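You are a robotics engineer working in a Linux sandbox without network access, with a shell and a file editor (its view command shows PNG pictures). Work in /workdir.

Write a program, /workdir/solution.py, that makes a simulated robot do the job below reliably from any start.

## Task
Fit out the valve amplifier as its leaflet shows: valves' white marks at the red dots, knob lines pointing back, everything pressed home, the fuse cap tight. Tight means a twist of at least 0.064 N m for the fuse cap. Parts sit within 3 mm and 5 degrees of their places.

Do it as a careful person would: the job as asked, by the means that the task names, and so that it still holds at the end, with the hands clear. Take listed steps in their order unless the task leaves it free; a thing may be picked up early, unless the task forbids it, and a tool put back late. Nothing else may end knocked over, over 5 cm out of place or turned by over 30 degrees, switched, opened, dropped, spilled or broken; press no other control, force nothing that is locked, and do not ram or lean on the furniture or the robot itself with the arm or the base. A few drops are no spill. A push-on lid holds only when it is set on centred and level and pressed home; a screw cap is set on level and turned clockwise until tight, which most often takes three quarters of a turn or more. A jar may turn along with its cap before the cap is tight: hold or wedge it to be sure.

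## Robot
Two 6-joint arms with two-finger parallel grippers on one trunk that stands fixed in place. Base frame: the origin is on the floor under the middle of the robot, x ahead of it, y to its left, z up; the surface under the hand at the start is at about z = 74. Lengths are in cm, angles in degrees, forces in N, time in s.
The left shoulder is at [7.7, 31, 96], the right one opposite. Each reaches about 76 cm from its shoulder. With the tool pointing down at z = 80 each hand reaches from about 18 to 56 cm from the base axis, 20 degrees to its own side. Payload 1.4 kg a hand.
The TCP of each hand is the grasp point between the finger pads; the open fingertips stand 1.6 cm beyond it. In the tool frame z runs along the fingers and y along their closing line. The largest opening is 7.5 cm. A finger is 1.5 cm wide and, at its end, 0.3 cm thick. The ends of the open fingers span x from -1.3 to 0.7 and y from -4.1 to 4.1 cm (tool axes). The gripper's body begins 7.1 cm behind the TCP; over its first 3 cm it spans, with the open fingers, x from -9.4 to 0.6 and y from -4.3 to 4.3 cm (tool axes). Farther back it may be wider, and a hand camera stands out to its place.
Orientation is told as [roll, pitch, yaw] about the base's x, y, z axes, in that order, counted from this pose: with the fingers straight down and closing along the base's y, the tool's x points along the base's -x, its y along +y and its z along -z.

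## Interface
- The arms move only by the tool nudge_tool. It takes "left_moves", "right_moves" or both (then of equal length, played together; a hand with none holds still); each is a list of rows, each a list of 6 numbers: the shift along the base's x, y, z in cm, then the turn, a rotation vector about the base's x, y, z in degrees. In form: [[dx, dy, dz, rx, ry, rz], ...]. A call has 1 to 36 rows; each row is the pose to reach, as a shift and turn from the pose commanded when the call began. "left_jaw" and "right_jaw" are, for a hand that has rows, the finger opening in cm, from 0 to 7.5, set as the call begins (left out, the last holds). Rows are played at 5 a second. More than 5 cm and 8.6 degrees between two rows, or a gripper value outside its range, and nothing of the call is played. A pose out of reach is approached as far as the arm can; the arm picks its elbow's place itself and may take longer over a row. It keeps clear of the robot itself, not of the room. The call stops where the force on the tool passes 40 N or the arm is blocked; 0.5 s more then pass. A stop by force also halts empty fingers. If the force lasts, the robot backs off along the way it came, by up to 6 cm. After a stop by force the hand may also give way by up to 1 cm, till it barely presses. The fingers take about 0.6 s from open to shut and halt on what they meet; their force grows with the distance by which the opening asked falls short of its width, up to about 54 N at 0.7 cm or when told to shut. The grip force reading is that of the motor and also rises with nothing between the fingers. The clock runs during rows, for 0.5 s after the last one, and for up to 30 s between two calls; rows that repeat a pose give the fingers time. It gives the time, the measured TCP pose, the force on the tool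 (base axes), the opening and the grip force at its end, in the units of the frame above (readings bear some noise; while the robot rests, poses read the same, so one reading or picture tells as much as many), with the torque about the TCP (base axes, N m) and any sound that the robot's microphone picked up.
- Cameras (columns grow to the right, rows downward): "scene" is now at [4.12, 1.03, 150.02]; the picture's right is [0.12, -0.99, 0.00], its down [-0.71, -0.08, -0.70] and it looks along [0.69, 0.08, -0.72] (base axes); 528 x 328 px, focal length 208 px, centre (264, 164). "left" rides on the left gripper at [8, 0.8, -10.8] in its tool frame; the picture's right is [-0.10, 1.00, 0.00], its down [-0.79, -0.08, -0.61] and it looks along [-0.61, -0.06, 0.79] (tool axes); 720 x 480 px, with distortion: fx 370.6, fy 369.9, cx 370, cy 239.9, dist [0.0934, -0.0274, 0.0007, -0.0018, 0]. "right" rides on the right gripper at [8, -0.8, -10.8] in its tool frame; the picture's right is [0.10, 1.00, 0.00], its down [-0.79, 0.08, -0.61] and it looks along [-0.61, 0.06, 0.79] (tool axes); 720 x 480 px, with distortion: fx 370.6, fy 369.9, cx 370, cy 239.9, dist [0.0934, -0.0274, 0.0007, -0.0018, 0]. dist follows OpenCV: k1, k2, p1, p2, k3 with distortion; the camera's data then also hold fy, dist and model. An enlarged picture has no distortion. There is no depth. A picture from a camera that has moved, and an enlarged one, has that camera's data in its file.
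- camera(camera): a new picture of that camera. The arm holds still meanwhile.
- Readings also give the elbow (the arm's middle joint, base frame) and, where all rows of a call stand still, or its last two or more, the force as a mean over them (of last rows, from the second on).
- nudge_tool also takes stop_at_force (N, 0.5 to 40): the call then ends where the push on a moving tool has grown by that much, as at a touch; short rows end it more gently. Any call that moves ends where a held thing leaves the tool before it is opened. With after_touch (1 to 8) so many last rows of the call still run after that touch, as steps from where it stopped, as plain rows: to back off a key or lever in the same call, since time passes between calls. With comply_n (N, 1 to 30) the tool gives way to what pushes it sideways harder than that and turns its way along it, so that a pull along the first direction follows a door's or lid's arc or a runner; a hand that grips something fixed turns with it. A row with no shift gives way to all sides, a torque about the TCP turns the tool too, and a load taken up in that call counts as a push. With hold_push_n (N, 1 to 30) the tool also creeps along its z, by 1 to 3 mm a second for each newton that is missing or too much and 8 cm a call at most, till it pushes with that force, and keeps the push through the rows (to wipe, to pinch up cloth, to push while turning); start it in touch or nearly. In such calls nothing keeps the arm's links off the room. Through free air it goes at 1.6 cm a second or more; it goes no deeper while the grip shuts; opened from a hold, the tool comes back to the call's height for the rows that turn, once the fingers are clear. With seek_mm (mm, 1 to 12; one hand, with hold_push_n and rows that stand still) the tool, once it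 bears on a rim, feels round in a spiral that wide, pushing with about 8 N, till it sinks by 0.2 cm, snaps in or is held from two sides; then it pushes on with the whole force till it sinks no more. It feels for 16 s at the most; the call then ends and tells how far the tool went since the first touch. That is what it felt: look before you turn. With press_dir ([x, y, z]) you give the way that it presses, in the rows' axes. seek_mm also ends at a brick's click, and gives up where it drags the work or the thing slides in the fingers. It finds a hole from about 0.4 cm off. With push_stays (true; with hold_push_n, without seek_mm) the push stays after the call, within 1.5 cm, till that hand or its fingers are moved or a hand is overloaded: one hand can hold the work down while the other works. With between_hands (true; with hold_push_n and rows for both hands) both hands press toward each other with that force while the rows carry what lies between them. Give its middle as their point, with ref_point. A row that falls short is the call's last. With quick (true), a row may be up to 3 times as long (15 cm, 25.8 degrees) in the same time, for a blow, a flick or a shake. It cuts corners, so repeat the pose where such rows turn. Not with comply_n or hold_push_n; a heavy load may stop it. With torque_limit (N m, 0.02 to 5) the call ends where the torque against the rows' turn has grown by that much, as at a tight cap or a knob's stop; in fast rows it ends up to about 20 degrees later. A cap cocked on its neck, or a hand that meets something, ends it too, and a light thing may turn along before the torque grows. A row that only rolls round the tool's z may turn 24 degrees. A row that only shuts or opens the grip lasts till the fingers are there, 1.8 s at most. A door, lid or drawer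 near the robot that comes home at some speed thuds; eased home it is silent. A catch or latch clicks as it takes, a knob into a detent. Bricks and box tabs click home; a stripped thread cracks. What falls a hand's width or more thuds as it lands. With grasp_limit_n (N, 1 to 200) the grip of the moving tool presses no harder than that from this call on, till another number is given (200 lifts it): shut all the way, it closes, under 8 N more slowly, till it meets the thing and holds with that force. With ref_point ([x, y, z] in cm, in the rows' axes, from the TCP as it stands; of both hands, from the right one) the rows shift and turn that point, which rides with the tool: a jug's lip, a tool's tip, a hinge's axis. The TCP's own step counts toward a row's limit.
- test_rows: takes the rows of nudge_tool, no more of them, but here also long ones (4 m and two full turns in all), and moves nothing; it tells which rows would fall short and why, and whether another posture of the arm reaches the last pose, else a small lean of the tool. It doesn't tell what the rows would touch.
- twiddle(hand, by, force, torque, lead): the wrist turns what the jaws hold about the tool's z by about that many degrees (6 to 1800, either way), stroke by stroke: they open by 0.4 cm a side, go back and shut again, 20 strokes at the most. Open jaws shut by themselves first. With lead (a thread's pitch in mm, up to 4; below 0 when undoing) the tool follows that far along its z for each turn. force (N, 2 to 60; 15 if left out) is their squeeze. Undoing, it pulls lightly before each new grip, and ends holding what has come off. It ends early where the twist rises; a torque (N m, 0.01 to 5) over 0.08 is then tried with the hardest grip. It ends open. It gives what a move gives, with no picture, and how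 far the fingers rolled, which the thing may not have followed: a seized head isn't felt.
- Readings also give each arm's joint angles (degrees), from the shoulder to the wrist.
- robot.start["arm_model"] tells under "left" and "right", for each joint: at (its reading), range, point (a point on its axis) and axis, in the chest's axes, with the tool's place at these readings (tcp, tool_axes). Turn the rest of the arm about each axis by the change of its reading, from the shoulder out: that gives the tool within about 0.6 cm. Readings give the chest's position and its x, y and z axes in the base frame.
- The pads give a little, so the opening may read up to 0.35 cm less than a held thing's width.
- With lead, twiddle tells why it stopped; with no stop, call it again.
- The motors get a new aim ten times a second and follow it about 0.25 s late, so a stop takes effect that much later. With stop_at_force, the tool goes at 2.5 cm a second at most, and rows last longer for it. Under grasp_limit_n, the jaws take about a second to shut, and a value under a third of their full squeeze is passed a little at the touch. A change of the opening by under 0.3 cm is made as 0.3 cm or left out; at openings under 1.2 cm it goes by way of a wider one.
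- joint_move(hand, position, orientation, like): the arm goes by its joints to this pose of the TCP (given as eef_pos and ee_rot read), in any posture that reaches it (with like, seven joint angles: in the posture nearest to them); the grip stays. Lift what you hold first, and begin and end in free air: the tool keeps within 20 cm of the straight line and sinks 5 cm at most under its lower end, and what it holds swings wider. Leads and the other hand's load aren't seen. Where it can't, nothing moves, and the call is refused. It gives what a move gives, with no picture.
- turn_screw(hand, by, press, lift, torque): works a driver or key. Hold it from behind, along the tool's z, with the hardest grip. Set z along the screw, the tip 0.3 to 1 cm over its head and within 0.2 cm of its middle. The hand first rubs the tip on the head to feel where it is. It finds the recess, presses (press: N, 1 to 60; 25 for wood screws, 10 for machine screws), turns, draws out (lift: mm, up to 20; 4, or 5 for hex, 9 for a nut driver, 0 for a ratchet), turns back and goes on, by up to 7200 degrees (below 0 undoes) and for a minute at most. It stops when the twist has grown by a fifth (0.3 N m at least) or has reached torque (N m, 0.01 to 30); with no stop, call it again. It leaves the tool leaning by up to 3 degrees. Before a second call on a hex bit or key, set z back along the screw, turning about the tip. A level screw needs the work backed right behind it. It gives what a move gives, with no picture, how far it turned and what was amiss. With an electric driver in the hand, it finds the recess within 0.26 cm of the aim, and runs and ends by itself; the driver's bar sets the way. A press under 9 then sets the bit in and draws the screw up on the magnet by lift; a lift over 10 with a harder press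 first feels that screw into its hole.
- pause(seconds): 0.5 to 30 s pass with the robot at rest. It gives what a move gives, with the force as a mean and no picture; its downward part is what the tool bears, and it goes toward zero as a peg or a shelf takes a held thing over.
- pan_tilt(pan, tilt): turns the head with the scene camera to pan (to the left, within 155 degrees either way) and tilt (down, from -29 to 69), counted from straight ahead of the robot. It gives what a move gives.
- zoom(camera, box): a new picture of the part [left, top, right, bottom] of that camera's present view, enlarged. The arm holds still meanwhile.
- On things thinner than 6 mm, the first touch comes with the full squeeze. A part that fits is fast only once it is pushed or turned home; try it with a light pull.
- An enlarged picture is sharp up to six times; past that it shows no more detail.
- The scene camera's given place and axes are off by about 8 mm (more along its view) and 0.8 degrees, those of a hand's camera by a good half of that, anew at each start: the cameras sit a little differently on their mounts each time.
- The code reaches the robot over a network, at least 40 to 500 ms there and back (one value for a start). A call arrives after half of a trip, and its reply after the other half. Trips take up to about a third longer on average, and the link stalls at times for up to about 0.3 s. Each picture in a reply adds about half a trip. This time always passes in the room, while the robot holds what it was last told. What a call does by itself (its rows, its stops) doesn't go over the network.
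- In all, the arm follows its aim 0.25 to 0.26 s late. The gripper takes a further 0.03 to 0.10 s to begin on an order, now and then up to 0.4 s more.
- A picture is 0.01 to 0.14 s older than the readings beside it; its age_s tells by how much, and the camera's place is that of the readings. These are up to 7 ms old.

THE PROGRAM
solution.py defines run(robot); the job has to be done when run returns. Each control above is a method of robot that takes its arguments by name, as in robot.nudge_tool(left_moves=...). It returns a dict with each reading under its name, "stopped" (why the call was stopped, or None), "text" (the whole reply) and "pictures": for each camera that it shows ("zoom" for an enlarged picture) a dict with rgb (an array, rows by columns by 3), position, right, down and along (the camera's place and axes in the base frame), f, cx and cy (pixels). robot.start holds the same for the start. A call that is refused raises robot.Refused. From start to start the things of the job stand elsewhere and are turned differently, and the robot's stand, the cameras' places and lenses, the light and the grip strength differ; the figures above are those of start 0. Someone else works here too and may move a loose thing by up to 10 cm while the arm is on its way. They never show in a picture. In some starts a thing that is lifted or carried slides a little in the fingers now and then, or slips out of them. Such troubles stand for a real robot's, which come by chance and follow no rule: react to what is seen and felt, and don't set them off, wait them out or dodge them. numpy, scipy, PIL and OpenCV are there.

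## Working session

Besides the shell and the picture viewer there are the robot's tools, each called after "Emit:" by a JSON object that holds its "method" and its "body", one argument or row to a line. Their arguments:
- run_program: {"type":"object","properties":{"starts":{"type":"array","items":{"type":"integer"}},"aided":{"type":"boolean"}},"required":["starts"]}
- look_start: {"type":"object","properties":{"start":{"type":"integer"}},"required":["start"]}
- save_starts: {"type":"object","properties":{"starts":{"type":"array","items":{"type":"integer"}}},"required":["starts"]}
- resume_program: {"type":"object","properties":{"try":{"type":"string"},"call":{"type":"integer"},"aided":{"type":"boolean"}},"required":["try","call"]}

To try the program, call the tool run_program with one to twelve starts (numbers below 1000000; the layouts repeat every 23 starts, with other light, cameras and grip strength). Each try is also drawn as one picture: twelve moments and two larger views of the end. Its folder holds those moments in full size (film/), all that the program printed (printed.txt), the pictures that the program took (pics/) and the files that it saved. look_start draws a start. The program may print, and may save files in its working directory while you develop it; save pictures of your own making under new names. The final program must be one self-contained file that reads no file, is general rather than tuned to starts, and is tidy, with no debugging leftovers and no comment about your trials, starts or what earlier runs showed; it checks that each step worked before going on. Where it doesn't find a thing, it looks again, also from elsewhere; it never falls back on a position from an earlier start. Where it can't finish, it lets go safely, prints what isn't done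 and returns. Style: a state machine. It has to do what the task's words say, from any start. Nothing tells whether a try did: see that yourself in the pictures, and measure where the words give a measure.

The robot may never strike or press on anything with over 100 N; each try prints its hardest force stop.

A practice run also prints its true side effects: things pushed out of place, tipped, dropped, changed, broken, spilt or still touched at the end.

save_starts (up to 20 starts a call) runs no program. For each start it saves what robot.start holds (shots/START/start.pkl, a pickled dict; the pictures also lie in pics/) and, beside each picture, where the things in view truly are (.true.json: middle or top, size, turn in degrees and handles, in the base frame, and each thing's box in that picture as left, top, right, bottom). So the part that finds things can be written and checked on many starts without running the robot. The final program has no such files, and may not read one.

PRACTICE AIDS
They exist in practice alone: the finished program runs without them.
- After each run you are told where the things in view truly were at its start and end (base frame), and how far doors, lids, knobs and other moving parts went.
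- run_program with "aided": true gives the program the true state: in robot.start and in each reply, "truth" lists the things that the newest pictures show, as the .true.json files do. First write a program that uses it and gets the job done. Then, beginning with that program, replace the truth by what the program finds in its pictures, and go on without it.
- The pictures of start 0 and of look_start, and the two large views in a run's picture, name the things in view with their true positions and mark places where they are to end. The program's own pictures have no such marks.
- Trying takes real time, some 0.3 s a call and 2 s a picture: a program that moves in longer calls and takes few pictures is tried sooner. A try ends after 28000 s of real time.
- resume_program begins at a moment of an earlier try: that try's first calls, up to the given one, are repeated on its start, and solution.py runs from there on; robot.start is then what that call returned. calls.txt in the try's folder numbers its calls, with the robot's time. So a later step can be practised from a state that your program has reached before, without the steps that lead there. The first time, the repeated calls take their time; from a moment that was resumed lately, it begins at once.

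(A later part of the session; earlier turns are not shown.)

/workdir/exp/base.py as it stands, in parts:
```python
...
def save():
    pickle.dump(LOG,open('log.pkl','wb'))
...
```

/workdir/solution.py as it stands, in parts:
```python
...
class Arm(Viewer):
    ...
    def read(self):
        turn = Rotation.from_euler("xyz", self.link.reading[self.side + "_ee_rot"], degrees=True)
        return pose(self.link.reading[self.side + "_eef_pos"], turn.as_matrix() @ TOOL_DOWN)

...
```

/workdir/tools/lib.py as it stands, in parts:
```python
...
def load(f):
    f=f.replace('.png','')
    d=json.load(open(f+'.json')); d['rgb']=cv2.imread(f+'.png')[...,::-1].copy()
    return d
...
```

Emit:
{"method": "run_program", "body": {
  "starts": [219,220,221,222,223,224,225,226,227,228,229,240],
  "aided": false
}}

```text
start 219: the program ran to its end; ended at 789 s after 566 calls; force stops 0; side effects: none; picture: runs/062_start219/film.png
truly, at the start (base frame, cm): glass fuse middle [49.0, 19.9, 76.0], turned -84.0 degrees; small driver valve middle [43.9, -24.9, 79.0], turned -55.0 degrees; black output valve middle [45.2, -17.8, 79.9], turned -70.0 degrees; black output valve middle [51.0, -26.1, 79.9], turned -140.0 degrees; red rectifier valve middle [52.3, -19.0, 79.6], turned -120.0 degrees; valve shield middle [63.1, 19.5, 78.8], turned -94.0 degrees; fuse cap middle [43.9, 22.7, 75.1], turned -128.0 degrees; large knob middle [41.9, 14.8, 74.9], turned -12.0 degrees; small knob middle [44.0, -34.2, 74.9], turned -96.0 degrees; black key middle [48.2, 34.0, 75.3], turned -89.0 degrees; white high c key middle [50.7, 44.4, 74.8], turned -91.0 degrees; white d key middle [50.7, 49.8, 74.8], turned -92.0 degrees; white f key middle [50.7, 39.0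, 74.8], turned -91.0 degrees; white a key middle [50.7, 55.2, 74.8], turned -92.0 degrees; valve block middle [48.1, -21.9, 75.0], turned -100.0 degrees; fuse block middle [49.0, 19.9, 74.8], turned -84.0 degrees
truly, at the end (base frame, cm): black output valve middle [53.8, -1.1, 84.9], turned -90.0 degrees; black output valve middle [53.8, 4.7, 84.9], turned -90.0 degrees; red rectifier valve middle [53.8, -6.9, 84.6], turned -90.0 degrees; valve shield middle [53.8, 10.8, 84.0], turned -105.0 degrees; large knob middle [48.0, 2.0, 80.4], turned -90.0 degrees; small knob middle [48.0, 8.2, 80.4], turned -90.0 degrees; black key middle [48.2, 34.0, 75.3], turned -89.0 degrees; white f key middle [50.7, 39.0, 74.8], turned -91.0 degrees; white high c key middle [50.7, 44.4, 74.8], turned -91.0 degrees; white d key middle [50.7, 49.8, 74.8], turned -92.0 degrees; white a key middle [50.7, 55.2, 74.8], turned -92.0 degrees; valve block middle [48.0, -21.9, 75.0], turned -100.0 degrees; fuse block middle [48.8, 20.0, 74.8], turned -84.0 degrees; black key middle [60.0, 34.0, 75.3], turned -88.0 degrees
large knob: it is not where it was
All parts are fitted.

start 220: the program ran to its end; ended at 1008 s after 612 calls; force stops 0; side effects: none; picture: runs/062_start220/film.png
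truly, at the start (base frame, cm): small driver valve middle [57.8, 21.6, 79.0], turned 0.0 degrees; black output valve middle [52.7, 26.7, 79.9], turned -15.0 degrees; black output valve middle [62.9, 26.7, 79.9], turned -85.0 degrees; red rectifier valve middle [57.8, 31.8, 79.6], turned -65.0 degrees; large knob middle [19.5, 47.1, 74.9], turned -26.0 degrees; small knob middle [44.8, 13.2, 74.9], turned -79.0 degrees; valve amplifier middle [36.8, 39.6, 79.7], turned -45.0 degrees; fuse block middle [26.5, 54.3, 74.8], turned -33.0 degrees; amplifier leaflet middle [53.5, 58.9, 87.3], turned -46.0 degrees; valve block middle [57.8, 26.7, 75.0], turned -45.0 degrees; black key middle [10.0, 58.1, 75.3], turned -44.0 degrees; white f key middle [8.3, 63.4, 74.8], turned -46.0 degrees
truly, at the end (base frame, cm): black output valve middle [38.8, 37.3, 84.9], turned -45.0 degrees; black output valve middle [34.7, 41.4, 84.9], turned -45.0 degrees; red rectifier valve middle [42.9, 33.2, 84.6], turned -45.0 degrees; valve shield middle [30.4, 45.7, 84.0], turned -78.0 degrees; fuse cap middle [38.5, 29.3, 81.6], turned -65.0 degrees; large knob middle [32.5, 35.4, 80.4], turned -44.0 degrees; small knob middle [28.1, 39.7, 80.4], turned -44.0 degrees; white f key middle [8.3, 63.4, 74.8], turned -46.0 degrees; white high c key middle [4.5, 67.2, 74.8], turned -46.0 degrees; black key middle [18.4, 66.5, 75.3], turned -43.0 degrees; fuse block middle [26.4, 54.3, 74.8], turned -33.0 degrees; white d key middle [0.6, 71.1, 74.8], turned -47.0 degrees; white a key middle [-3.2, 74.9, 74.8], turned -47.0 degrees; valve amplifier middle [36.8, 39.6, 79.7], turned -45.0 degrees
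large knob: the left arm stopped in row 27 (left hand): the held thing left the tool; the commanded pose is now the measured one
All parts are fitted.

start 221: the program ran to its end; ended at 904 s after 625 calls; force stops 0; side effects: none; picture: runs/062_start221/film.png
truly, at the start (base frame, cm): small driver valve middle [16.1, -50.8, 79.0], turned -93.0 degrees; black output valve middle [21.5, -46.0, 79.9], turned -108.0 degrees; black output valve middle [20.9, -56.2, 79.9], turned -178.0 degrees; red rectifier valve middle [26.3, -51.4, 79.6], turned -158.0 degrees; valve shield middle [58.1, -28.9, 78.8], turned -156.0 degrees; fuse cap middle [44.8, -11.0, 75.1], turned -166.0 degrees; large knob middle [35.3, -19.0, 74.9], turned -67.0 degrees; valve block middle [21.2, -51.1, 75.0], turned -138.0 degrees; valve amplifier middle [39.6, -36.8, 79.7], turned -135.0 degrees; black key middle [58.1, -10.0, 75.3], turned -134.0 degrees; fuse block middle [52.8, -25.0, 74.8], turned -126.0 degrees; white f key middle [63.4, -8.2, 74.8], turned -136.0 degrees
truly, at the end (base frame, cm): black output valve middle [37.3, -38.8, 84.9], turned -135.0 degrees; black output valve middle [41.4, -34.7, 84.9], turned -135.0 degrees; red rectifier valve middle [33.2, -42.9, 84.6], turned -135.0 degrees; valve shield middle [45.7, -30.4, 84.0], turned -136.0 degrees; fuse cap middle [29.4, -38.5, 81.6], turned 108.0 degrees; large knob middle [35.4, -32.5, 80.4], turned -136.0 degrees; small knob middle [39.8, -28.1, 80.4], turned -136.0 degrees; valve block middle [21.2, -51.1, 75.0], turned -138.0 degrees; valve amplifier middle [39.6, -36.7, 79.7], turned -135.0 degrees
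All parts are fitted.

start 222: the program ran to its end; ended at 951 s after 563 calls; force stops 0; side effects: none; picture: runs/062_start222/film.png
truly, at the start (base frame, cm): small driver valve middle [41.0, -23.2, 79.0], turned -49.0 degrees; black output valve middle [41.5, -16.1, 79.9], turned -64.0 degrees; black output valve middle [48.2, -23.7, 79.9], turned -134.0 degrees; red rectifier valve middle [48.6, -16.5, 79.6], turned -114.0 degrees; valve shield middle [66.9, 24.7, 78.8], turned -94.0 degrees; large knob middle [45.7, 20.4, 74.9], turned -63.0 degrees; small knob middle [53.8, -32.8, 74.9], turned -162.0 degrees; white d key middle [50.7, 49.8, 74.8], turned -92.0 degrees; white high c key middle [50.7, 44.4, 74.8], turned -91.0 degrees; black key middle [48.2, 34.0, 75.3], turned -89.0 degrees; white f key middle [50.7, 39.0, 74.8], turned -91.0 degrees; white a key middle [50.7, 55.2, 74.8], turned -92.0 degrees; valve block middle [44.8, -19.9, 75.0], turned -94.0 degrees; black key middle [60.0, 34.0, 75.3], turned -88.0 degrees
truly, at the end (base frame, cm): black output valve middle [53.8, -1.1, 84.9], turned -90.0 degrees; black output valve middle [53.8, 4.7, 84.9], turned -90.0 degrees; red rectifier valve middle [53.8, -6.9, 84.6], turned -90.0 degrees; valve shield middle [53.8, 10.8, 84.0], turned -104.0 degrees; fuse cap middle [48.0, -6.5, 81.6], turned -90.0 degrees; large knob middle [48.0, 2.0, 80.4], turned -90.0 degrees; small knob middle [48.0, 8.2, 80.4], turned -90.0 degrees; black key middle [48.2, 34.0, 75.3], turned -89.0 degrees; white f key middle [50.7, 39.0, 74.8], turned -91.0 degrees; white high c key middle [50.7, 44.4, 74.8], turned -91.0 degrees; white d key middle [50.7, 49.8, 74.8], turned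 -92.0 degrees; white a key middle [50.7, 55.2, 74.8], turned -92.0 degrees; valve block middle [44.7, -19.9, 75.0], turned -94.0 degrees; black key middle [60.0, 34.0, 75.3], turned -88.0 degrees
All parts are fitted.

start 223: the program ran to its end; ended at 849 s after 594 calls; force stops 0; side effects: none; picture: runs/062_start223/film.png
truly, at the start (base frame, cm): glass fuse middle [53.3, 22.3, 76.0], turned -89.0 degrees; small driver valve middle [44.8, -25.0, 79.0], turned -52.0 degrees; black output valve middle [45.6, -17.8, 79.9], turned -67.0 degrees; black output valve middle [51.9, -25.8, 79.9], turned -137.0 degrees; red rectifier valve middle [52.8, -18.7, 79.6], turned -117.0 degrees; valve shield middle [60.9, 23.1, 78.8], turned -72.0 degrees; fuse cap middle [42.7, 29.6, 75.1], turned -108.0 degrees; large knob middle [37.3, 12.7, 74.9], turned -23.0 degrees; small knob middle [51.3, -37.6, 74.9], turned -120.0 degrees; valve block middle [48.8, -21.8, 75.0], turned -97.0 degrees; valve amplifier middle [54.0, 2.0, 79.7], turned -90.0 degrees; fuse block middle [53.3, 22.3, 74.8], turned -89.0 degrees; black key middle [48.2, 34.0, 75.3], turned -89.0 degrees
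truly, at the end (base frame, cm): black output valve middle [53.8, -1.1, 84.9], turned -90.0 degrees; black output valve middle [53.8, 4.7, 84.9], turned -90.0 degrees; red rectifier valve middle [53.8, -6.9, 84.6], turned -90.0 degrees; valve shield middle [53.8, 10.8, 84.0], turned -70.0 degrees; fuse cap middle [48.0, -6.5, 81.6], turned -128.0 degrees; large knob middle [48.0, 2.0, 80.4], turned -90.0 degrees; small knob middle [48.0, 8.2, 80.4], turned -90.0 degrees; black key middle [48.2, 34.0, 75.3], turned -89.0 degrees; white f key middle [50.7, 39.0, 74.8], turned -91.0 degrees; white high c key middle [50.7, 44.4, 74.8], turned -91.0 degrees; white d key middle [50.7, 49.8, 74.8], turned -92.0 degrees; white a key middle [50.7, 55.2, 74.8], turned -92.0 degrees; valve block middle [48.6, -21.8, 75.0], turned -97.0 degrees; fuse block middle [53.1, 22.4, 74.8], turned -89.0 degrees; black key middle [60.0, 34.0, 75.3], turned -88.0 degrees
small knob: it is not where it was
All parts are fitted.

start 224: the program ran to its end; ended at 689 s after 477 calls; force stops 0; side effects: none; picture: runs/062_start224/film.png
truly, at the start (base frame, cm): small driver valve middle [49.1, -23.1, 79.0], turned -50.0 degrees; black output valve middle [49.8, -16.0, 79.9], turned -65.0 degrees; black output valve middle [56.3, -23.7, 79.9], turned -135.0 degrees; red rectifier valve middle [56.9, -16.6, 79.6], turned -115.0 degrees; valve shield middle [68.9, 21.1, 78.8], turned -89.0 degrees; fuse cap middle [41.2, 16.2, 75.1], turned -72.0 degrees; large knob middle [35.1, 12.5, 74.9], turned -14.0 degrees; small knob middle [35.6, -19.5, 74.9], turned -159.0 degrees; valve amplifier middle [54.0, 2.0, 79.7], turned -90.0 degrees; fuse block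 middle [53.4, 25.0, 74.8], turned -81.0 degrees; black key middle [48.2, 34.0, 75.3], turned -89.0 degrees; white f key middle [50.7, 39.0, 74.8], turned -91.0 degrees; black key middle [60.0, 34.0, 75.3], turned -88.0 degrees; white high c key middle [50.7, 44.4, 74.8], turned -91.0 degrees
truly, at the end (base frame, cm): black output valve middle [53.8, -1.1, 84.9], turned -90.0 degrees; black output valve middle [53.8, 4.7, 84.9], turned -90.0 degrees; red rectifier valve middle [53.8, -6.9, 84.6], turned -90.0 degrees; valve shield middle [53.8, 10.8, 84.0], turned -86.0 degrees; fuse cap middle [48.0, -6.5, 81.6], turned -122.0 degrees; large knob middle [48.0, 2.0, 80.4], turned -89.0 degrees; small knob middle [48.0, 8.2, 80.4], turned -90.0 degrees; black key middle [48.2, 34.0, 75.3], turned -89.0 degrees; white f key middle [50.7, 39.0, 74.8], turned -91.0 degrees; white high c key middle [50.7, 44.4, 74.8], turned -91.0 degrees; white d key middle [50.7, 49.8, 74.8], turned -92.0 degrees; white a key middle [50.7, 55.2, 74.8], turned -92.0 degrees; fuse block middle [53.3, 24.9, 74.8], turned -81.0 degrees; black key middle [60.0, 34.0, 75.3], turned -88.0 degrees; valve block middle [52.9, -19.8, 75.0], turned -95.0 degrees
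All parts are fitted.

start 225: the program ran to its end; ended at 765 s after 545 calls; force stops 0; side effects: none; picture: runs/062_start225/film.png
truly, at the start (base frame, cm): small driver valve middle [57.6, 20.0, 79.0], turned -29.0 degrees; black output valve middle [55.7, 27.0, 79.9], turned -44.0 degrees; black output valve middle [64.5, 22.0, 79.9], turned -114.0 degrees; red rectifier valve middle [62.6, 28.9, 79.6], turned -94.0 degrees; valve shield middle [38.0, 63.4, 78.8], turned -20.0 degrees; large knob middle [19.8, 38.2, 74.9], turned 6.0 degrees; small knob middle [46.0, 13.2, 74.9], turned -64.0 degrees; valve amplifier middle [36.8, 39.6, 79.7], turned -45.0 degrees; black key middle [10.0, 58.1, 75.3], turned -44.0 degrees; amplifier leaflet middle [64.9, 51.9, 87.3], turned -53.0 degrees; valve block middle [60.1, 24.5, 75.0], turned -74.0 degrees; white f key middle [8.3, 63.4, 74.8], turned -46.0 degrees
truly, at the end (base frame, cm): black output valve middle [38.8, 37.3, 84.9], turned -45.0 degrees; black output valve middle [34.7, 41.4, 84.9], turned -45.0 degrees; red rectifier valve middle [42.9, 33.2, 84.6], turned -45.0 degrees; valve shield middle [30.4, 45.7, 84.0], turned -28.0 degrees; fuse cap middle [38.5, 29.3, 81.6], turned 11.0 degrees; large knob middle [32.5, 35.4, 80.4], turned -45.0 degrees; small knob middle [28.1, 39.7, 80.4], turned -44.0 degrees; white f key middle [8.3, 63.4, 74.8], turned -46.0 degrees; fuse block middle [19.5, 57.1, 74.8], turned -76.0 degrees; white high c key middle [4.5, 67.2, 74.8], turned -46.0 degrees; black key middle [18.4, 66.5, 75.3], turned -43.0 degrees; white d key middle [0.6, 71.1, 74.8], turned -47.0 degrees; white a key middle [-3.2, 74.9, 74.8], turned -47.0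 degrees; valve amplifier middle [36.8, 39.6, 79.7], turned -45.0 degrees
All parts are fitted.

start 226: the program ran to its end; ended at 738 s after 546 calls; force stops 0; side effects: none; picture: runs/062_start226/film.png
truly, at the start (base frame, cm): small driver valve middle [44.1, -23.2, 79.0], turned -65.0 degrees; black output valve middle [46.6, -16.4, 79.9], turned -80.0 degrees; black output valve middle [50.9, -25.7, 79.9], turned -150.0 degrees; red rectifier valve middle [53.4, -18.9, 79.6], turned -130.0 degrees; valve shield middle [67.4, 17.4, 78.8], turned -87.0 degrees; fuse cap middle [52.3, 29.1, 75.1], turned -105.0 degrees; large knob middle [36.3, 13.3, 74.9], turned -73.0 degrees; small knob middle [36.0, -32.7, 74.9], turned -95.0 degrees; valve amplifier middle [54.0, 2.0, 79.7], turned -90.0 degrees; black key middle [48.2, 34.0, 75.3], turned -89.0 degrees; white f key middle [50.7, 39.0, 74.8], turned -91.0 degrees; valve block middle [48.7, -21.1, 75.0], turned -110.0 degrees; black key middle [60.0, 34.0, 75.3], turned -88.0 degrees; white high c key middle [50.7, 44.4, 74.8], turned -91.0 degrees
truly, at the end (base frame, cm): black output valve middle [53.8, -1.1, 84.9], turned -90.0 degrees; black output valve middle [53.8, 4.7, 84.9], turned -90.0 degrees; red rectifier valve middle [53.8, -6.9, 84.6], turned -90.0 degrees; valve shield middle [53.8, 10.8, 84.0], turned -67.0 degrees; fuse cap middle [48.0, -6.5, 81.6], turned -125.0 degrees; large knob middle [48.0, 2.0, 80.4], turned -89.0 degrees; small knob middle [48.0, 8.2, 80.4], turned -90.0 degrees; black key middle [48.2, 34.0, 75.3], turned -89.0 degrees; white f key middle [50.7, 39.0, 74.8], turned -91.0 degrees; white high c key middle [50.7, 44.4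, 74.8], turned -91.0 degrees; white d key middle [50.7, 49.8, 74.8], turned -92.0 degrees; white a key middle [50.7, 55.2, 74.8], turned -92.0 degrees; valve block middle [48.6, -21.0, 75.0], turned -110.0 degrees; black key middle [60.0, 34.0, 75.3], turned -88.0 degrees; fuse block middle [57.8, 25.0, 74.8], turned -109.0 degrees
All parts are fitted.

start 227: the program ran to its end; ended at 722 s after 531 calls; force stops 0; side effects: none; picture: runs/062_start227/film.png
truly, at the start (base frame, cm): small driver valve middle [39.4, -25.1, 79.0], turned -42.0 degrees; black output valve middle [39.0, -17.9, 79.9], turned -57.0 degrees; black output valve middle [46.6, -24.8, 79.9], turned -127.0 degrees; red rectifier valve middle [46.2, -17.6, 79.6], turned -107.0 degrees; valve shield middle [65.5, 25.3, 78.8], turned -76.0 degrees; fuse cap middle [41.9, 20.7, 75.1], turned -76.0 degrees; large knob middle [47.1, 21.0, 74.9], turned -78.0 degrees; small knob middle [41.6, -32.8, 74.9], turned -85.0 degrees; black key middle [48.2, 34.0, 75.3], turned -89.0 degrees; white high c key middle [50.7, 44.4, 74.8], turned -91.0 degrees; white d key middle [50.7, 49.8, 74.8], turned -92.0 degrees; white f key middle [50.7, 39.0, 74.8], turned -91.0 degrees; white a key middle [50.7, 55.2, 74.8], turned -92.0 degrees; valve block middle [42.8, -21.3, 75.0], turned -87.0 degrees; black key middle [60.0, 34.0, 75.3], turned -88.0 degrees; fuse block middle [56.5, 25.9, 74.8], turned -58.0 degrees
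truly, at the end (base frame, cm): black output valve middle [53.8, -1.1, 84.9], turned -90.0 degrees; black output valve middle [53.8, 4.7, 84.9], turned -90.0 degrees; red rectifier valve middle [53.8, -6.9, 84.6], turned -90.0 degrees; valve shield middle [53.8, 10.8, 84.0], turned -91.0 degrees; fuse cap middle [48.0, -6.5, 81.6], turned -96.0 degrees; large knob middle [48.0, 2.0, 80.4], turned -91.0 degrees; small knob middle [48.0, 8.2, 80.4], turned -89.0 degrees; black key middle [48.2, 34.0, 75.3], turned -89.0 degrees; valve block middle [42.7, -21.4, 75.0], turned -87.0 degrees; white f key middle [50.7, 39.0, 74.8], turned -91.0 degrees; white high c key middle [50.7, 44.4, 74.8], turned -91.0 degrees; white d key middle [50.7, 49.8, 74.8], turned -92.0 degrees; white a key middle [50.7, 55.2, 74.8], turned -92.0 degrees; black key middle [60.0, 34.0, 75.3], turned -88.0 degrees; fuse block middle [56.4, 25.9, 74.8], turned -58.0 degrees
All parts are fitted.

start 228: the program ran to its end; ended at 797 s after 611 calls; force stops 0; side effects: none; picture: runs/062_start228/film.png
truly, at the start (base frame, cm): small driver valve middle [27.2, -62.9, 79.0], turned -74.0 degrees; black output valve middle [30.7, -56.6, 79.9], turned -89.0 degrees; black output valve middle [33.5, -66.4, 79.9], turned -159.0 degrees; red rectifier valve middle [37.0, -60.1, 79.6], turned -139.0 degrees; valve shield middle [61.2, -37.1, 78.8], turned -131.0 degrees; fuse cap middle [37.2, -15.3, 75.1], turned -165.0 degrees; large knob middle [43.6, -14.6, 74.9], turned -117.0 degrees; small knob middle [12.2, -47.3, 74.9], turned -131.0 degrees; valve block middle [32.1, -61.5, 75.0], turned -119.0 degrees; valve amplifier middle [39.6, -36.8, 79.7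], turned -135.0 degrees; black key middle [58.1, -10.0, 75.3], turned -134.0 degrees; amplifier leaflet middle [54.0, -68.9, 87.3], turned -137.0 degrees; white f key middle [63.4, -8.2, 74.8], turned -136.0 degrees
truly, at the end (base frame, cm): black output valve middle [37.3, -38.8, 84.9], turned -135.0 degrees; black output valve middle [41.4, -34.7, 84.9], turned -135.0 degrees; red rectifier valve middle [33.2, -42.9, 84.6], turned -135.0 degrees; valve shield middle [45.7, -30.4, 84.0], turned 155.0 degrees; fuse cap middle [29.4, -38.5, 81.6], turned 110.0 degrees; large knob middle [35.4, -32.5, 80.4], turned -136.0 degrees; small knob middle [39.8, -28.1, 80.4], turned -136.0 degrees; valve block middle [32.0, -61.5, 75.0], turned -119.0 degrees; valve amplifier middle [39.6, -36.7, 79.7], turned -135.0 degrees
All parts are fitted.

start 229: the program ran to its end; ended at 926 s after 545 calls; force stops 0; side effects: none; picture: runs/062_start229/film.png
truly, at the start (base frame, cm): glass fuse middle [43.0, 23.1, 76.0], turned -112.0 degrees; small driver valve middle [43.6, -23.1, 79.0], turned -50.0 degrees; black output valve middle [44.3, -15.9, 79.9], turned -65.0 degrees; black output valve middle [50.8, -23.8, 79.9], turned -135.0 degrees; red rectifier valve middle [51.4, -16.6, 79.6], turned -115.0 degrees; valve shield middle [66.4, 23.4, 78.8], turned -63.0 degrees; fuse cap middle [53.0, 17.9, 75.1], turned -94.0 degrees; large knob middle [36.0, 14.1, 74.9], turned -70.0 degrees; small knob middle [61.6, -29.0, 74.9], turned -155.0 degrees; black key middle [48.2, 34.0, 75.3], turned -89.0 degrees; white high c key middle [50.7, 44.4, 74.8], turned -91.0 degrees; white d key middle [50.7, 49.8, 74.8], turned -92.0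 degrees; white f key middle [50.7, 39.0, 74.8], turned -91.0 degrees; white a key middle [50.7, 55.2, 74.8], turned -92.0 degrees; fuse block middle [43.0, 23.1, 74.8], turned -112.0 degrees; black key middle [60.0, 34.0, 75.3], turned -88.0 degrees
truly, at the end (base frame, cm): black output valve middle [53.8, -1.1, 84.9], turned -90.0 degrees; black output valve middle [53.8, 4.7, 84.9], turned -90.0 degrees; red rectifier valve middle [53.8, -6.9, 84.6], turned -90.0 degrees; valve shield middle [53.8, 10.8, 84.0], turned -73.0 degrees; fuse cap middle [48.0, -6.5, 81.6], turned -27.0 degrees; large knob middle [48.0, 2.0, 80.4], turned -90.0 degrees; small knob middle [48.0, 8.2, 80.4], turned -88.0 degrees; black key middle [48.2, 34.0, 75.3], turned -89.0 degrees; white f key middle [50.7, 39.0, 74.8], turned -91.0 degrees; white high c key middle [50.7, 44.4, 74.8], turned -91.0 degrees; white d key middle [50.7, 49.8, 74.8], turned -92.0 degrees; fuse block middle [42.9, 23.3, 74.8], turned -112.0 degrees; white a key middle [50.7, 55.2, 74.8], turned -92.0 degrees; valve block middle [47.4, -19.8, 75.0], turned -95.0 degrees; black key middle [60.0, 34.0, 75.3], turned -88.0 degrees
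small knob: it is not where it was
All parts are fitted.

start 240: the program ran to its end; ended at 1056 s after 595 calls; force stops 0; side effects: none; picture: runs/062_start240/film.png
truly, at the start (base frame, cm): glass fuse middle [28.0, 55.9, 76.0], turned -26.0 degrees; small driver valve middle [61.1, 22.0, 79.0], turned -11.0 degrees; black output valve middle [57.0, 28.0, 79.9], turned -26.0 degrees; black output valve middle [67.0, 26.0, 79.9], turned -96.0 degrees; red rectifier valve middle [63.0, 32.0, 79.6], turned -76.0 degrees; valve shield middle [34.0, 60.6, 78.8], turned -31.0 degrees; small knob middle [46.2, 9.8, 74.9], turned -61.0 degrees; valve amplifier middle [36.8, 39.6, 79.7], turned -45.0 degrees; fuse block middle [28.0, 55.9, 74.8], turned -26.0 degrees; valve block middle [62.0, 27.0, 75.0], turned -56.0 degrees; amplifier leaflet middle [62.6, 54.3, 87.3], turned -44.0 degrees
truly, at the end (base frame, cm): black output valve middle [38.8, 37.2, 84.9], turned -45.0 degrees; black output valve middle [34.7, 41.3, 84.9], turned -45.0 degrees; red rectifier valve middle [42.9, 33.1, 84.6], turned -45.0 degrees; valve shield middle [30.4, 45.7, 84.0], turned -48.0 degrees; fuse cap middle [38.5, 29.3, 81.6], turned -39.0 degrees; large knob middle [32.5, 35.4, 80.4], turned -44.0 degrees; small knob middle [28.1, 39.7, 80.4], turned -45.0 degrees; white f key middle [8.3, 63.4, 74.8], turned -46.0 degrees; white high c key middle [4.5, 67.2, 74.8], turned -46.0 degrees; black key middle [18.4, 66.5, 75.3], turned -43.0 degrees; white d key middle [0.7, 71.1, 74.8], turned -47.0 degrees; fuse block middle [28.0, 55.9, 74.8], turned -26.0 degrees; white a key middle [-3.2, 74.9, 74.8], turned -47.0 degrees; valve amplifier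 middle [36.8, 39.6, 79.7], turned -45.0 degrees
All parts are fitted.
```

```bash
cd /workdir && cmp solution.py bak/final_061.py && echo same
ls runs/062_start219/pics | tail -12; grep -h -o '"name": "fuse block"[^}]*' shots/18/pics/*.true.json shots/18/*.true.json 2>/dev/null | head -2 | cut -c1-200; python3 - <<'EOF'
import glob,json
for f in glob.glob('/workdir/shots/*/**/*.true.json',recursive=True):
    n=int(f.split('/')[3])
    if n%23==18:
        d=json.load(open(f)); d=d if isinstance(d,list) else d.get('things',d)
        for t in d:
            if t['name']=='fuse block': print(n,t.get('centre'),t.get('yaw'))
EOF
grep -h "fuse block" runs/05[5-7]_start{179,202,156,133}/log.txt 2>/dev/null | head -4 | cut -c1-200
python3 - <<'EOF'
from PIL import Image
import glob
z=sorted(glob.glob('/workdir/runs/062_start219/pics/*.png'))
last=[f for f in z if 'left' in f or 'right' in f][-1]
zs=[f for f in z if 'zoom' in f]
import json
head=[f for f in zs if json.load(open(f[:-4]+'.json'))['position'][2]>140]
a=Image.open(last).convert('RGB').rotate(180); b=Image.open('/workdir/runs/062_start219/film/'+sorted(__import__('os').listdir('/workdir/runs/062_start219/film'))[-1]).convert('RGB')
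print(last,b.size)
w,h=b.size; b=b.crop((int(w*.36),int(h*.3),int(w*.66),int(h*.62))).resize((720,480),Image.LANCZOS)
im=Image.new('RGB',(1440,480)); im.paste(a,(0,0)); im.paste(b,(720,0)); im.save('/workdir/view/a.png')
EOF
```

```text
same
598_right.json
598_right.png
599_zoom.json
599_zoom.png
602_right.json
602_right.png
603_zoom.json
603_zoom.png
606_right.json
606_right.png
613_right.json
613_right.png
"name": "fuse block", "centre": [19.3, 57.1, 74.8], "size": [5.0, 3.6, 1.6], "yaw": -77.0, "tilt": 0, "foot_top_z": [74.0, 75.6]
"name": "fuse block", "centre": [19.3, 57.1, 74.8], "size": [5.0, 3.6, 1.6], "yaw": -77.0, "tilt": 0, "foot_top_z": [74.0, 75.6]
18 [19.3, 57.1, 74.8] -77.0
18 [19.3, 57.1, 74.8] -77.0
18 [19.3, 57.1, 74.8] -77.0
  #17 measure fuse block guess=[19.43 57.99] -> [19.45 58.87] 14 s=0.80/167 like=0.94 m=1 0.3s
  #260 sight fuse block 0.98/167 dtool=[ 0.02 -0.2  -0.1  -0.45 -0.09 -0.09] at=[19.12 59.21 74.  ] 13 d=[-0.34  0.34  0.   -0.34] T(19.3, 57.1, 74.8)/13/0  0.3s
  #263 sight fuse block 0.96/161 dtool=[ 0.08 -0.08 -0.03 -0.2  -0.17 -0.07] at=[19.04 59.22 74.  ] 13 d=[-0.08  0.01 -0.    0.17] T(19.3, 57.1, 74.8)/13/0  0.0s
  #267 sight fuse block 0.94/144 dtool=[ 0.01 -0.07 -0.03 -0.15 -0.02 -0.03] at=[19.02 59.22 74.  ] 14 d=[-0.02 -0.   -0.    0.05] T(19.3, 57.1, 74.8)/13/0  0.0s
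/workdir/runs/062_start219/pics/613_right.png (640, 400)
```

View /workdir/view/a.png

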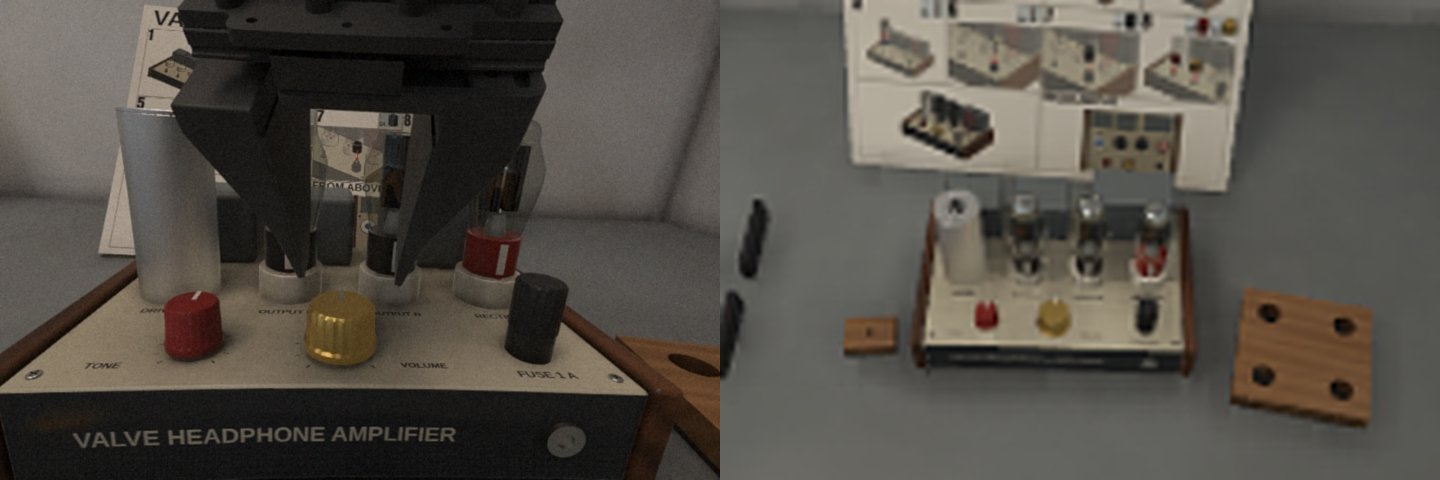

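```bash
cd /workdir && python3 - <<'EOF'
import ast,re,collections
s=open('solution.py').read(); t=ast.parse(s)
words=collections.Counter(re.findall(r'[A-Za-z_][A-Za-z_0-9]*',s))
used=collections.Counter()
for n in ast.walk(t):
    if isinstance(n,ast.Name) and isinstance(n.ctx,ast.Load): used[n.id]+=1
    if isinstance(n,ast.Attribute) and isinstance(n.ctx,ast.Load): used[n.attr]+=1
    if isinstance(n,ast.Constant) and isinstance(n.value,str): used[n.value]+=1
for n in ast.walk(t):
    if isinstance(n,(ast.FunctionDef,ast.ClassDef)) and not used[n.name] and not n.name.startswith('__'): print('def',n.name,n.lineno)
    if isinstance(n,ast.Name) and isinstance(n.ctx,ast.Store) and not used[n.id] and n.id!='_': print('name',n.id,n.lineno)
    if isinstance(n,ast.Attribute) and isinstance(n.ctx,ast.Store) and not used[n.attr]: print('attr',n.attr,n.lineno)
    if isinstance(n,(ast.Import,ast.ImportFrom)):
        for a in n.names:
            if not used[a.asname or a.name]: print('import',a.name)
    if isinstance(n,ast.FunctionDef):
        loads={m.id for m in ast.walk(n) if isinstance(m,ast.Name) and isinstance(m.ctx,ast.Load)}
        for a in n.args.args:
            if a.arg not in loads and a.arg!='self': print('arg',n.name,a.arg,n.lineno)
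        for m in ast.walk(n):
            if isinstance(m,ast.Name) and isinstance(m.ctx,ast.Store) and m.id not in loads and m.id!='_': print('local',n.name,m.id,m.lineno)
EOF
grep -n -i -E "truth|open\(|pickle|debug|trial|run [0-9]|layout|start [0-9]|print\(" solution.py; grep -n -E "^(import|from)" solution.py
```

```text
arg details eye 663
arg match view 666
arg match T 666
arg match screens 666
arg details eye 722
arg further_turn view 764
arg further_turn T 764
arg hand margin 993
1896:                print(f"{self.part.name if self.part else 'at the outset'}: {trouble}")
1902:        print("Not fitted: " + ", ".join(left) if left else "All parts are fitted.")
13:import collections
14:import contextlib
15:import itertools
16:import math
18:import cv2
19:import numpy as np
20:from scipy import ndimage, special
21:from scipy.spatial.transform import Rotation
```

```bash
cd /workdir && cat src/model.py; grep -n -E '#|"""' src/kin.py src/vision.py | cut -c1-150
```

```text
# ------------------------------------------------- the amplifier and its parts
# The amplifier's frame lies on the table under its middle, x toward its back.

TABLE = 74.0
SOCKET_TOP = 6.9
PLATE = SOCKET_TOP - 1.7
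SOCKET_Y = {"driver": 8.8, "output L": 2.7, "output R": -3.1, "rectifier": -8.9}
HOLES = np.array([(-0.6, 0.595), (-0.6, -0.595), (0.55, 0.555), (0.55, -0.555), (-1.39, 0.0)])
FRONT_ROW = -5.84
DIALS = {"small knob": (6.2, 1.448), "large knob": (0.0, 1.9)}
HOLDER_Y = -8.5
SOCKET = Lathe([(1.8, PLATE), (1.8, SOCKET_TOP)])
SHAFT = Lathe([(0.62, PLATE), (0.62, PLATE + 0.25), (0.3, PLATE + 0.25), (0.3, PLATE + 1.49)])
HOLDER = Lathe([(0.937, PLATE), (0.937, PLATE + 1.3), (0.625, PLATE + 1.3), (0.625, PLATE + 2.13)])
TRANSFORMERS = [Box((4.0, 5.5, PLATE), (8.4, 10.9, 10.2)), Box((4.0, -1.1, PLATE), (8.4, 4.3, 10.2)),
                Box((4.0, -11.1, PLATE), (8.4, -3.4, 11.4))]
CHASSIS = [(Box((-8.5, -12, 0), (8.5, 12, PLATE)), np.eye(4)),
           *((Box((-8.7, -0.6, 0), (8.7, 0.6, PLATE + 0.2)), pose((0, y, 0))) for y in (-12.6, 12.6))]
FITTINGS = ([(SOCKET, pose((0, y, 0))) for y in SOCKET_Y.values()]
            + [(SHAFT, pose((FRONT_ROW, y, 0))) for y, _ in DIALS.values()]
            + [(HOLDER, pose((FRONT_ROW, HOLDER_Y, 0)))] + [(box, np.eye(4)) for box in TRANSFORMERS])


def amplifier_marks(eye, screens=()):
    """Holes, dots, dial ticks and edges of the amplifier that can be seen from the eye."""
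    marks = Marks([(x, y + dy, SOCKET_TOP) for y in SOCKET_Y.values() for x, dy in HOLES], (1, 0, 0), 0.21)
    for y, radius in DIALS.values():
        angles = np.radians(27.0 * np.arange(-5, 6))
        marks += Marks([(FRONT_ROW + radius * math.cos(a), y + radius * math.sin(a), PLATE) for a in angles],
                       (1, 0, 0), 0.1)
    marks += line_marks((-8.31, -11.5, PLATE - 0.13), (-8.31, 11.5, PLATE - 0.13), 0.7)
    for y in (-11.9, 11.92):
        marks += line_marks((-8, y, PLATE - 0.04), (3.5, y, PLATE - 0.04), 0.7)
    for box in TRANSFORMERS:
        low, high = box.middle[1] - box.half[1] + 0.5, box.middle[1] + box.half[1] - 0.5
        marks += line_marks((4.03, low, PLATE), (4.03, high, PLATE), 0.9)
    for y in SOCKET_Y.values():
        marks += ring_marks(1.77, SOCKET_TOP - 0.03, 0.8).moved(pose((0, y, 0)))
    at = vec(FRONT_ROW, HOLDER_Y, 0)
    corners = list(zip(HOLDER.r, HOLDER.z))
    holder = flank_marks(*corners[:2], eye - at, 0.2) + flank_marks(*corners[2:], eye - at, 0.2)
    for corner in (corners[0], corners[1], corners[3], (0.34, HOLDER.top - 0.02)):
        holder += ring_marks(*corner, 0.25)
    marks += holder.moved(pose(at))
    solids = [(shape, place, -0.06) for shape, place in FITTINGS] + list(screens)
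    return marks[~hidden(marks.points, eye, solids)]


def finger_marks(opening):
    """The outline of the two fingers as their own camera sees it, in the tool frame."""
    outer = [(0.45, 0.27, 1.55), (0.45, 0.74, -1.08), (0.5, 1.24, -2.4), (0.55, 1.77, -3.8)]
    inner = [(0.35, 0.0, 1.6), (-0.75, 0.0, 1.6), (-2.6, 0.06, -0.4), (-4.08, 0.12, -2.4)]
    marks = Marks()
    for side in (-1, 1):
        for corners in (outer, inner):
            corners = [(x, side * (opening / 2 + y), z) for x, y, z in corners]
            for start, end in zip(corners, corners[1:]):
                marks += line_marks(start, end, 0.2)
        marks += Marks([(0.42, side * (opening / 2 + y), 1.6) for y in (0.1, 0.135, 0.17)], (0, 1, 0))
    return marks
src/kin.py:11:# ---------------------------------------------------------------- geometry
src/kin.py:30:    """Rotation matrix of a rotation vector in degrees."""
src/kin.py:74:    """Shift and turn (base axes) that lead from one pose to another."""
src/kin.py:87:    """Jaws level, the camera behind the fingers looking toward heading, fingers leaning that way."""
src/kin.py:91:# -------------------------------------------------------------- kinematics
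src/kin.py:94:    """Closed-form model of one arm, with its lengths taken from the robot's arm model."""
src/kin.py:115:        """Points and axes of the six joints, and the tool's pose."""
src/kin.py:129:        """Joint angles (elbow up) for a tool pose, or None where it is out of reach by more than the slack."""
src/vision.py:1:# ------------------------------------------------------------------ solids
src/vision.py:4:    """A shape between the corners low and high, which tells how far points lie outside it."""
src/vision.py:12:    """A solid of revolution about z, given by (radius, height) corners from the bottom up."""
src/vision.py:43:    """The hand in its tool frame, at a given opening."""
src/vision.py:62:        """Points on the hand's surface: the fingers first, then rack, motor and camera."""
src/vision.py:80:    """Which points are screened from the eye by solids, each as (shape, pose, margin)."""
src/vision.py:98:# ---------------------------------------------------------------- pictures
src/vision.py:101:    """A picture with its lens; points are given in the camera's own frame."""
src/vision.py:127:        """Colours (or values of another image of this size) at the pixels."""
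src/vision.py:135:# ------------------------------------------------- fitting models to pictures
src/vision.py:138:    """Points of a model: on edges (with their tangents) or the middles of small dark spots."""
src/vision.py:172:    """The two outline edges of the cone between two (radius, height) corners."""
src/vision.py:185:    """The outline of a dome, half an ellipsoid, that rises from the height base to top."""
src/vision.py:196:    """Pixels of the marks, their normals in the picture and the pixels to a cm there."""
src/vision.py:204:    """For each mark the nearest strong edge across it: pixel, normal and weight."""
src/vision.py:228:    """For each mark the middle of the nearest dark spot in its level plane: pixel and weight."""
src/vision.py:258:    """A model's pose in the camera's frame, the share of its marks that were met, and its covariance."""
src/vision.py:274:    """The step, in the model's own axes, that leads from start to T."""
src/vision.py:290:    """Move the model onto the picture's edges and spots, searching ever less far."""
src/vision.py:321:    """Blurred maps of edge direction (three tensor parts) and of small dark spots."""
src/vision.py:336:    """The best few poses among the variants of T, each shifted by each of the shifts (model axes)."""
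src/vision.py:360:    """A grid of shifts over a disc in the plane of two directions."""
```

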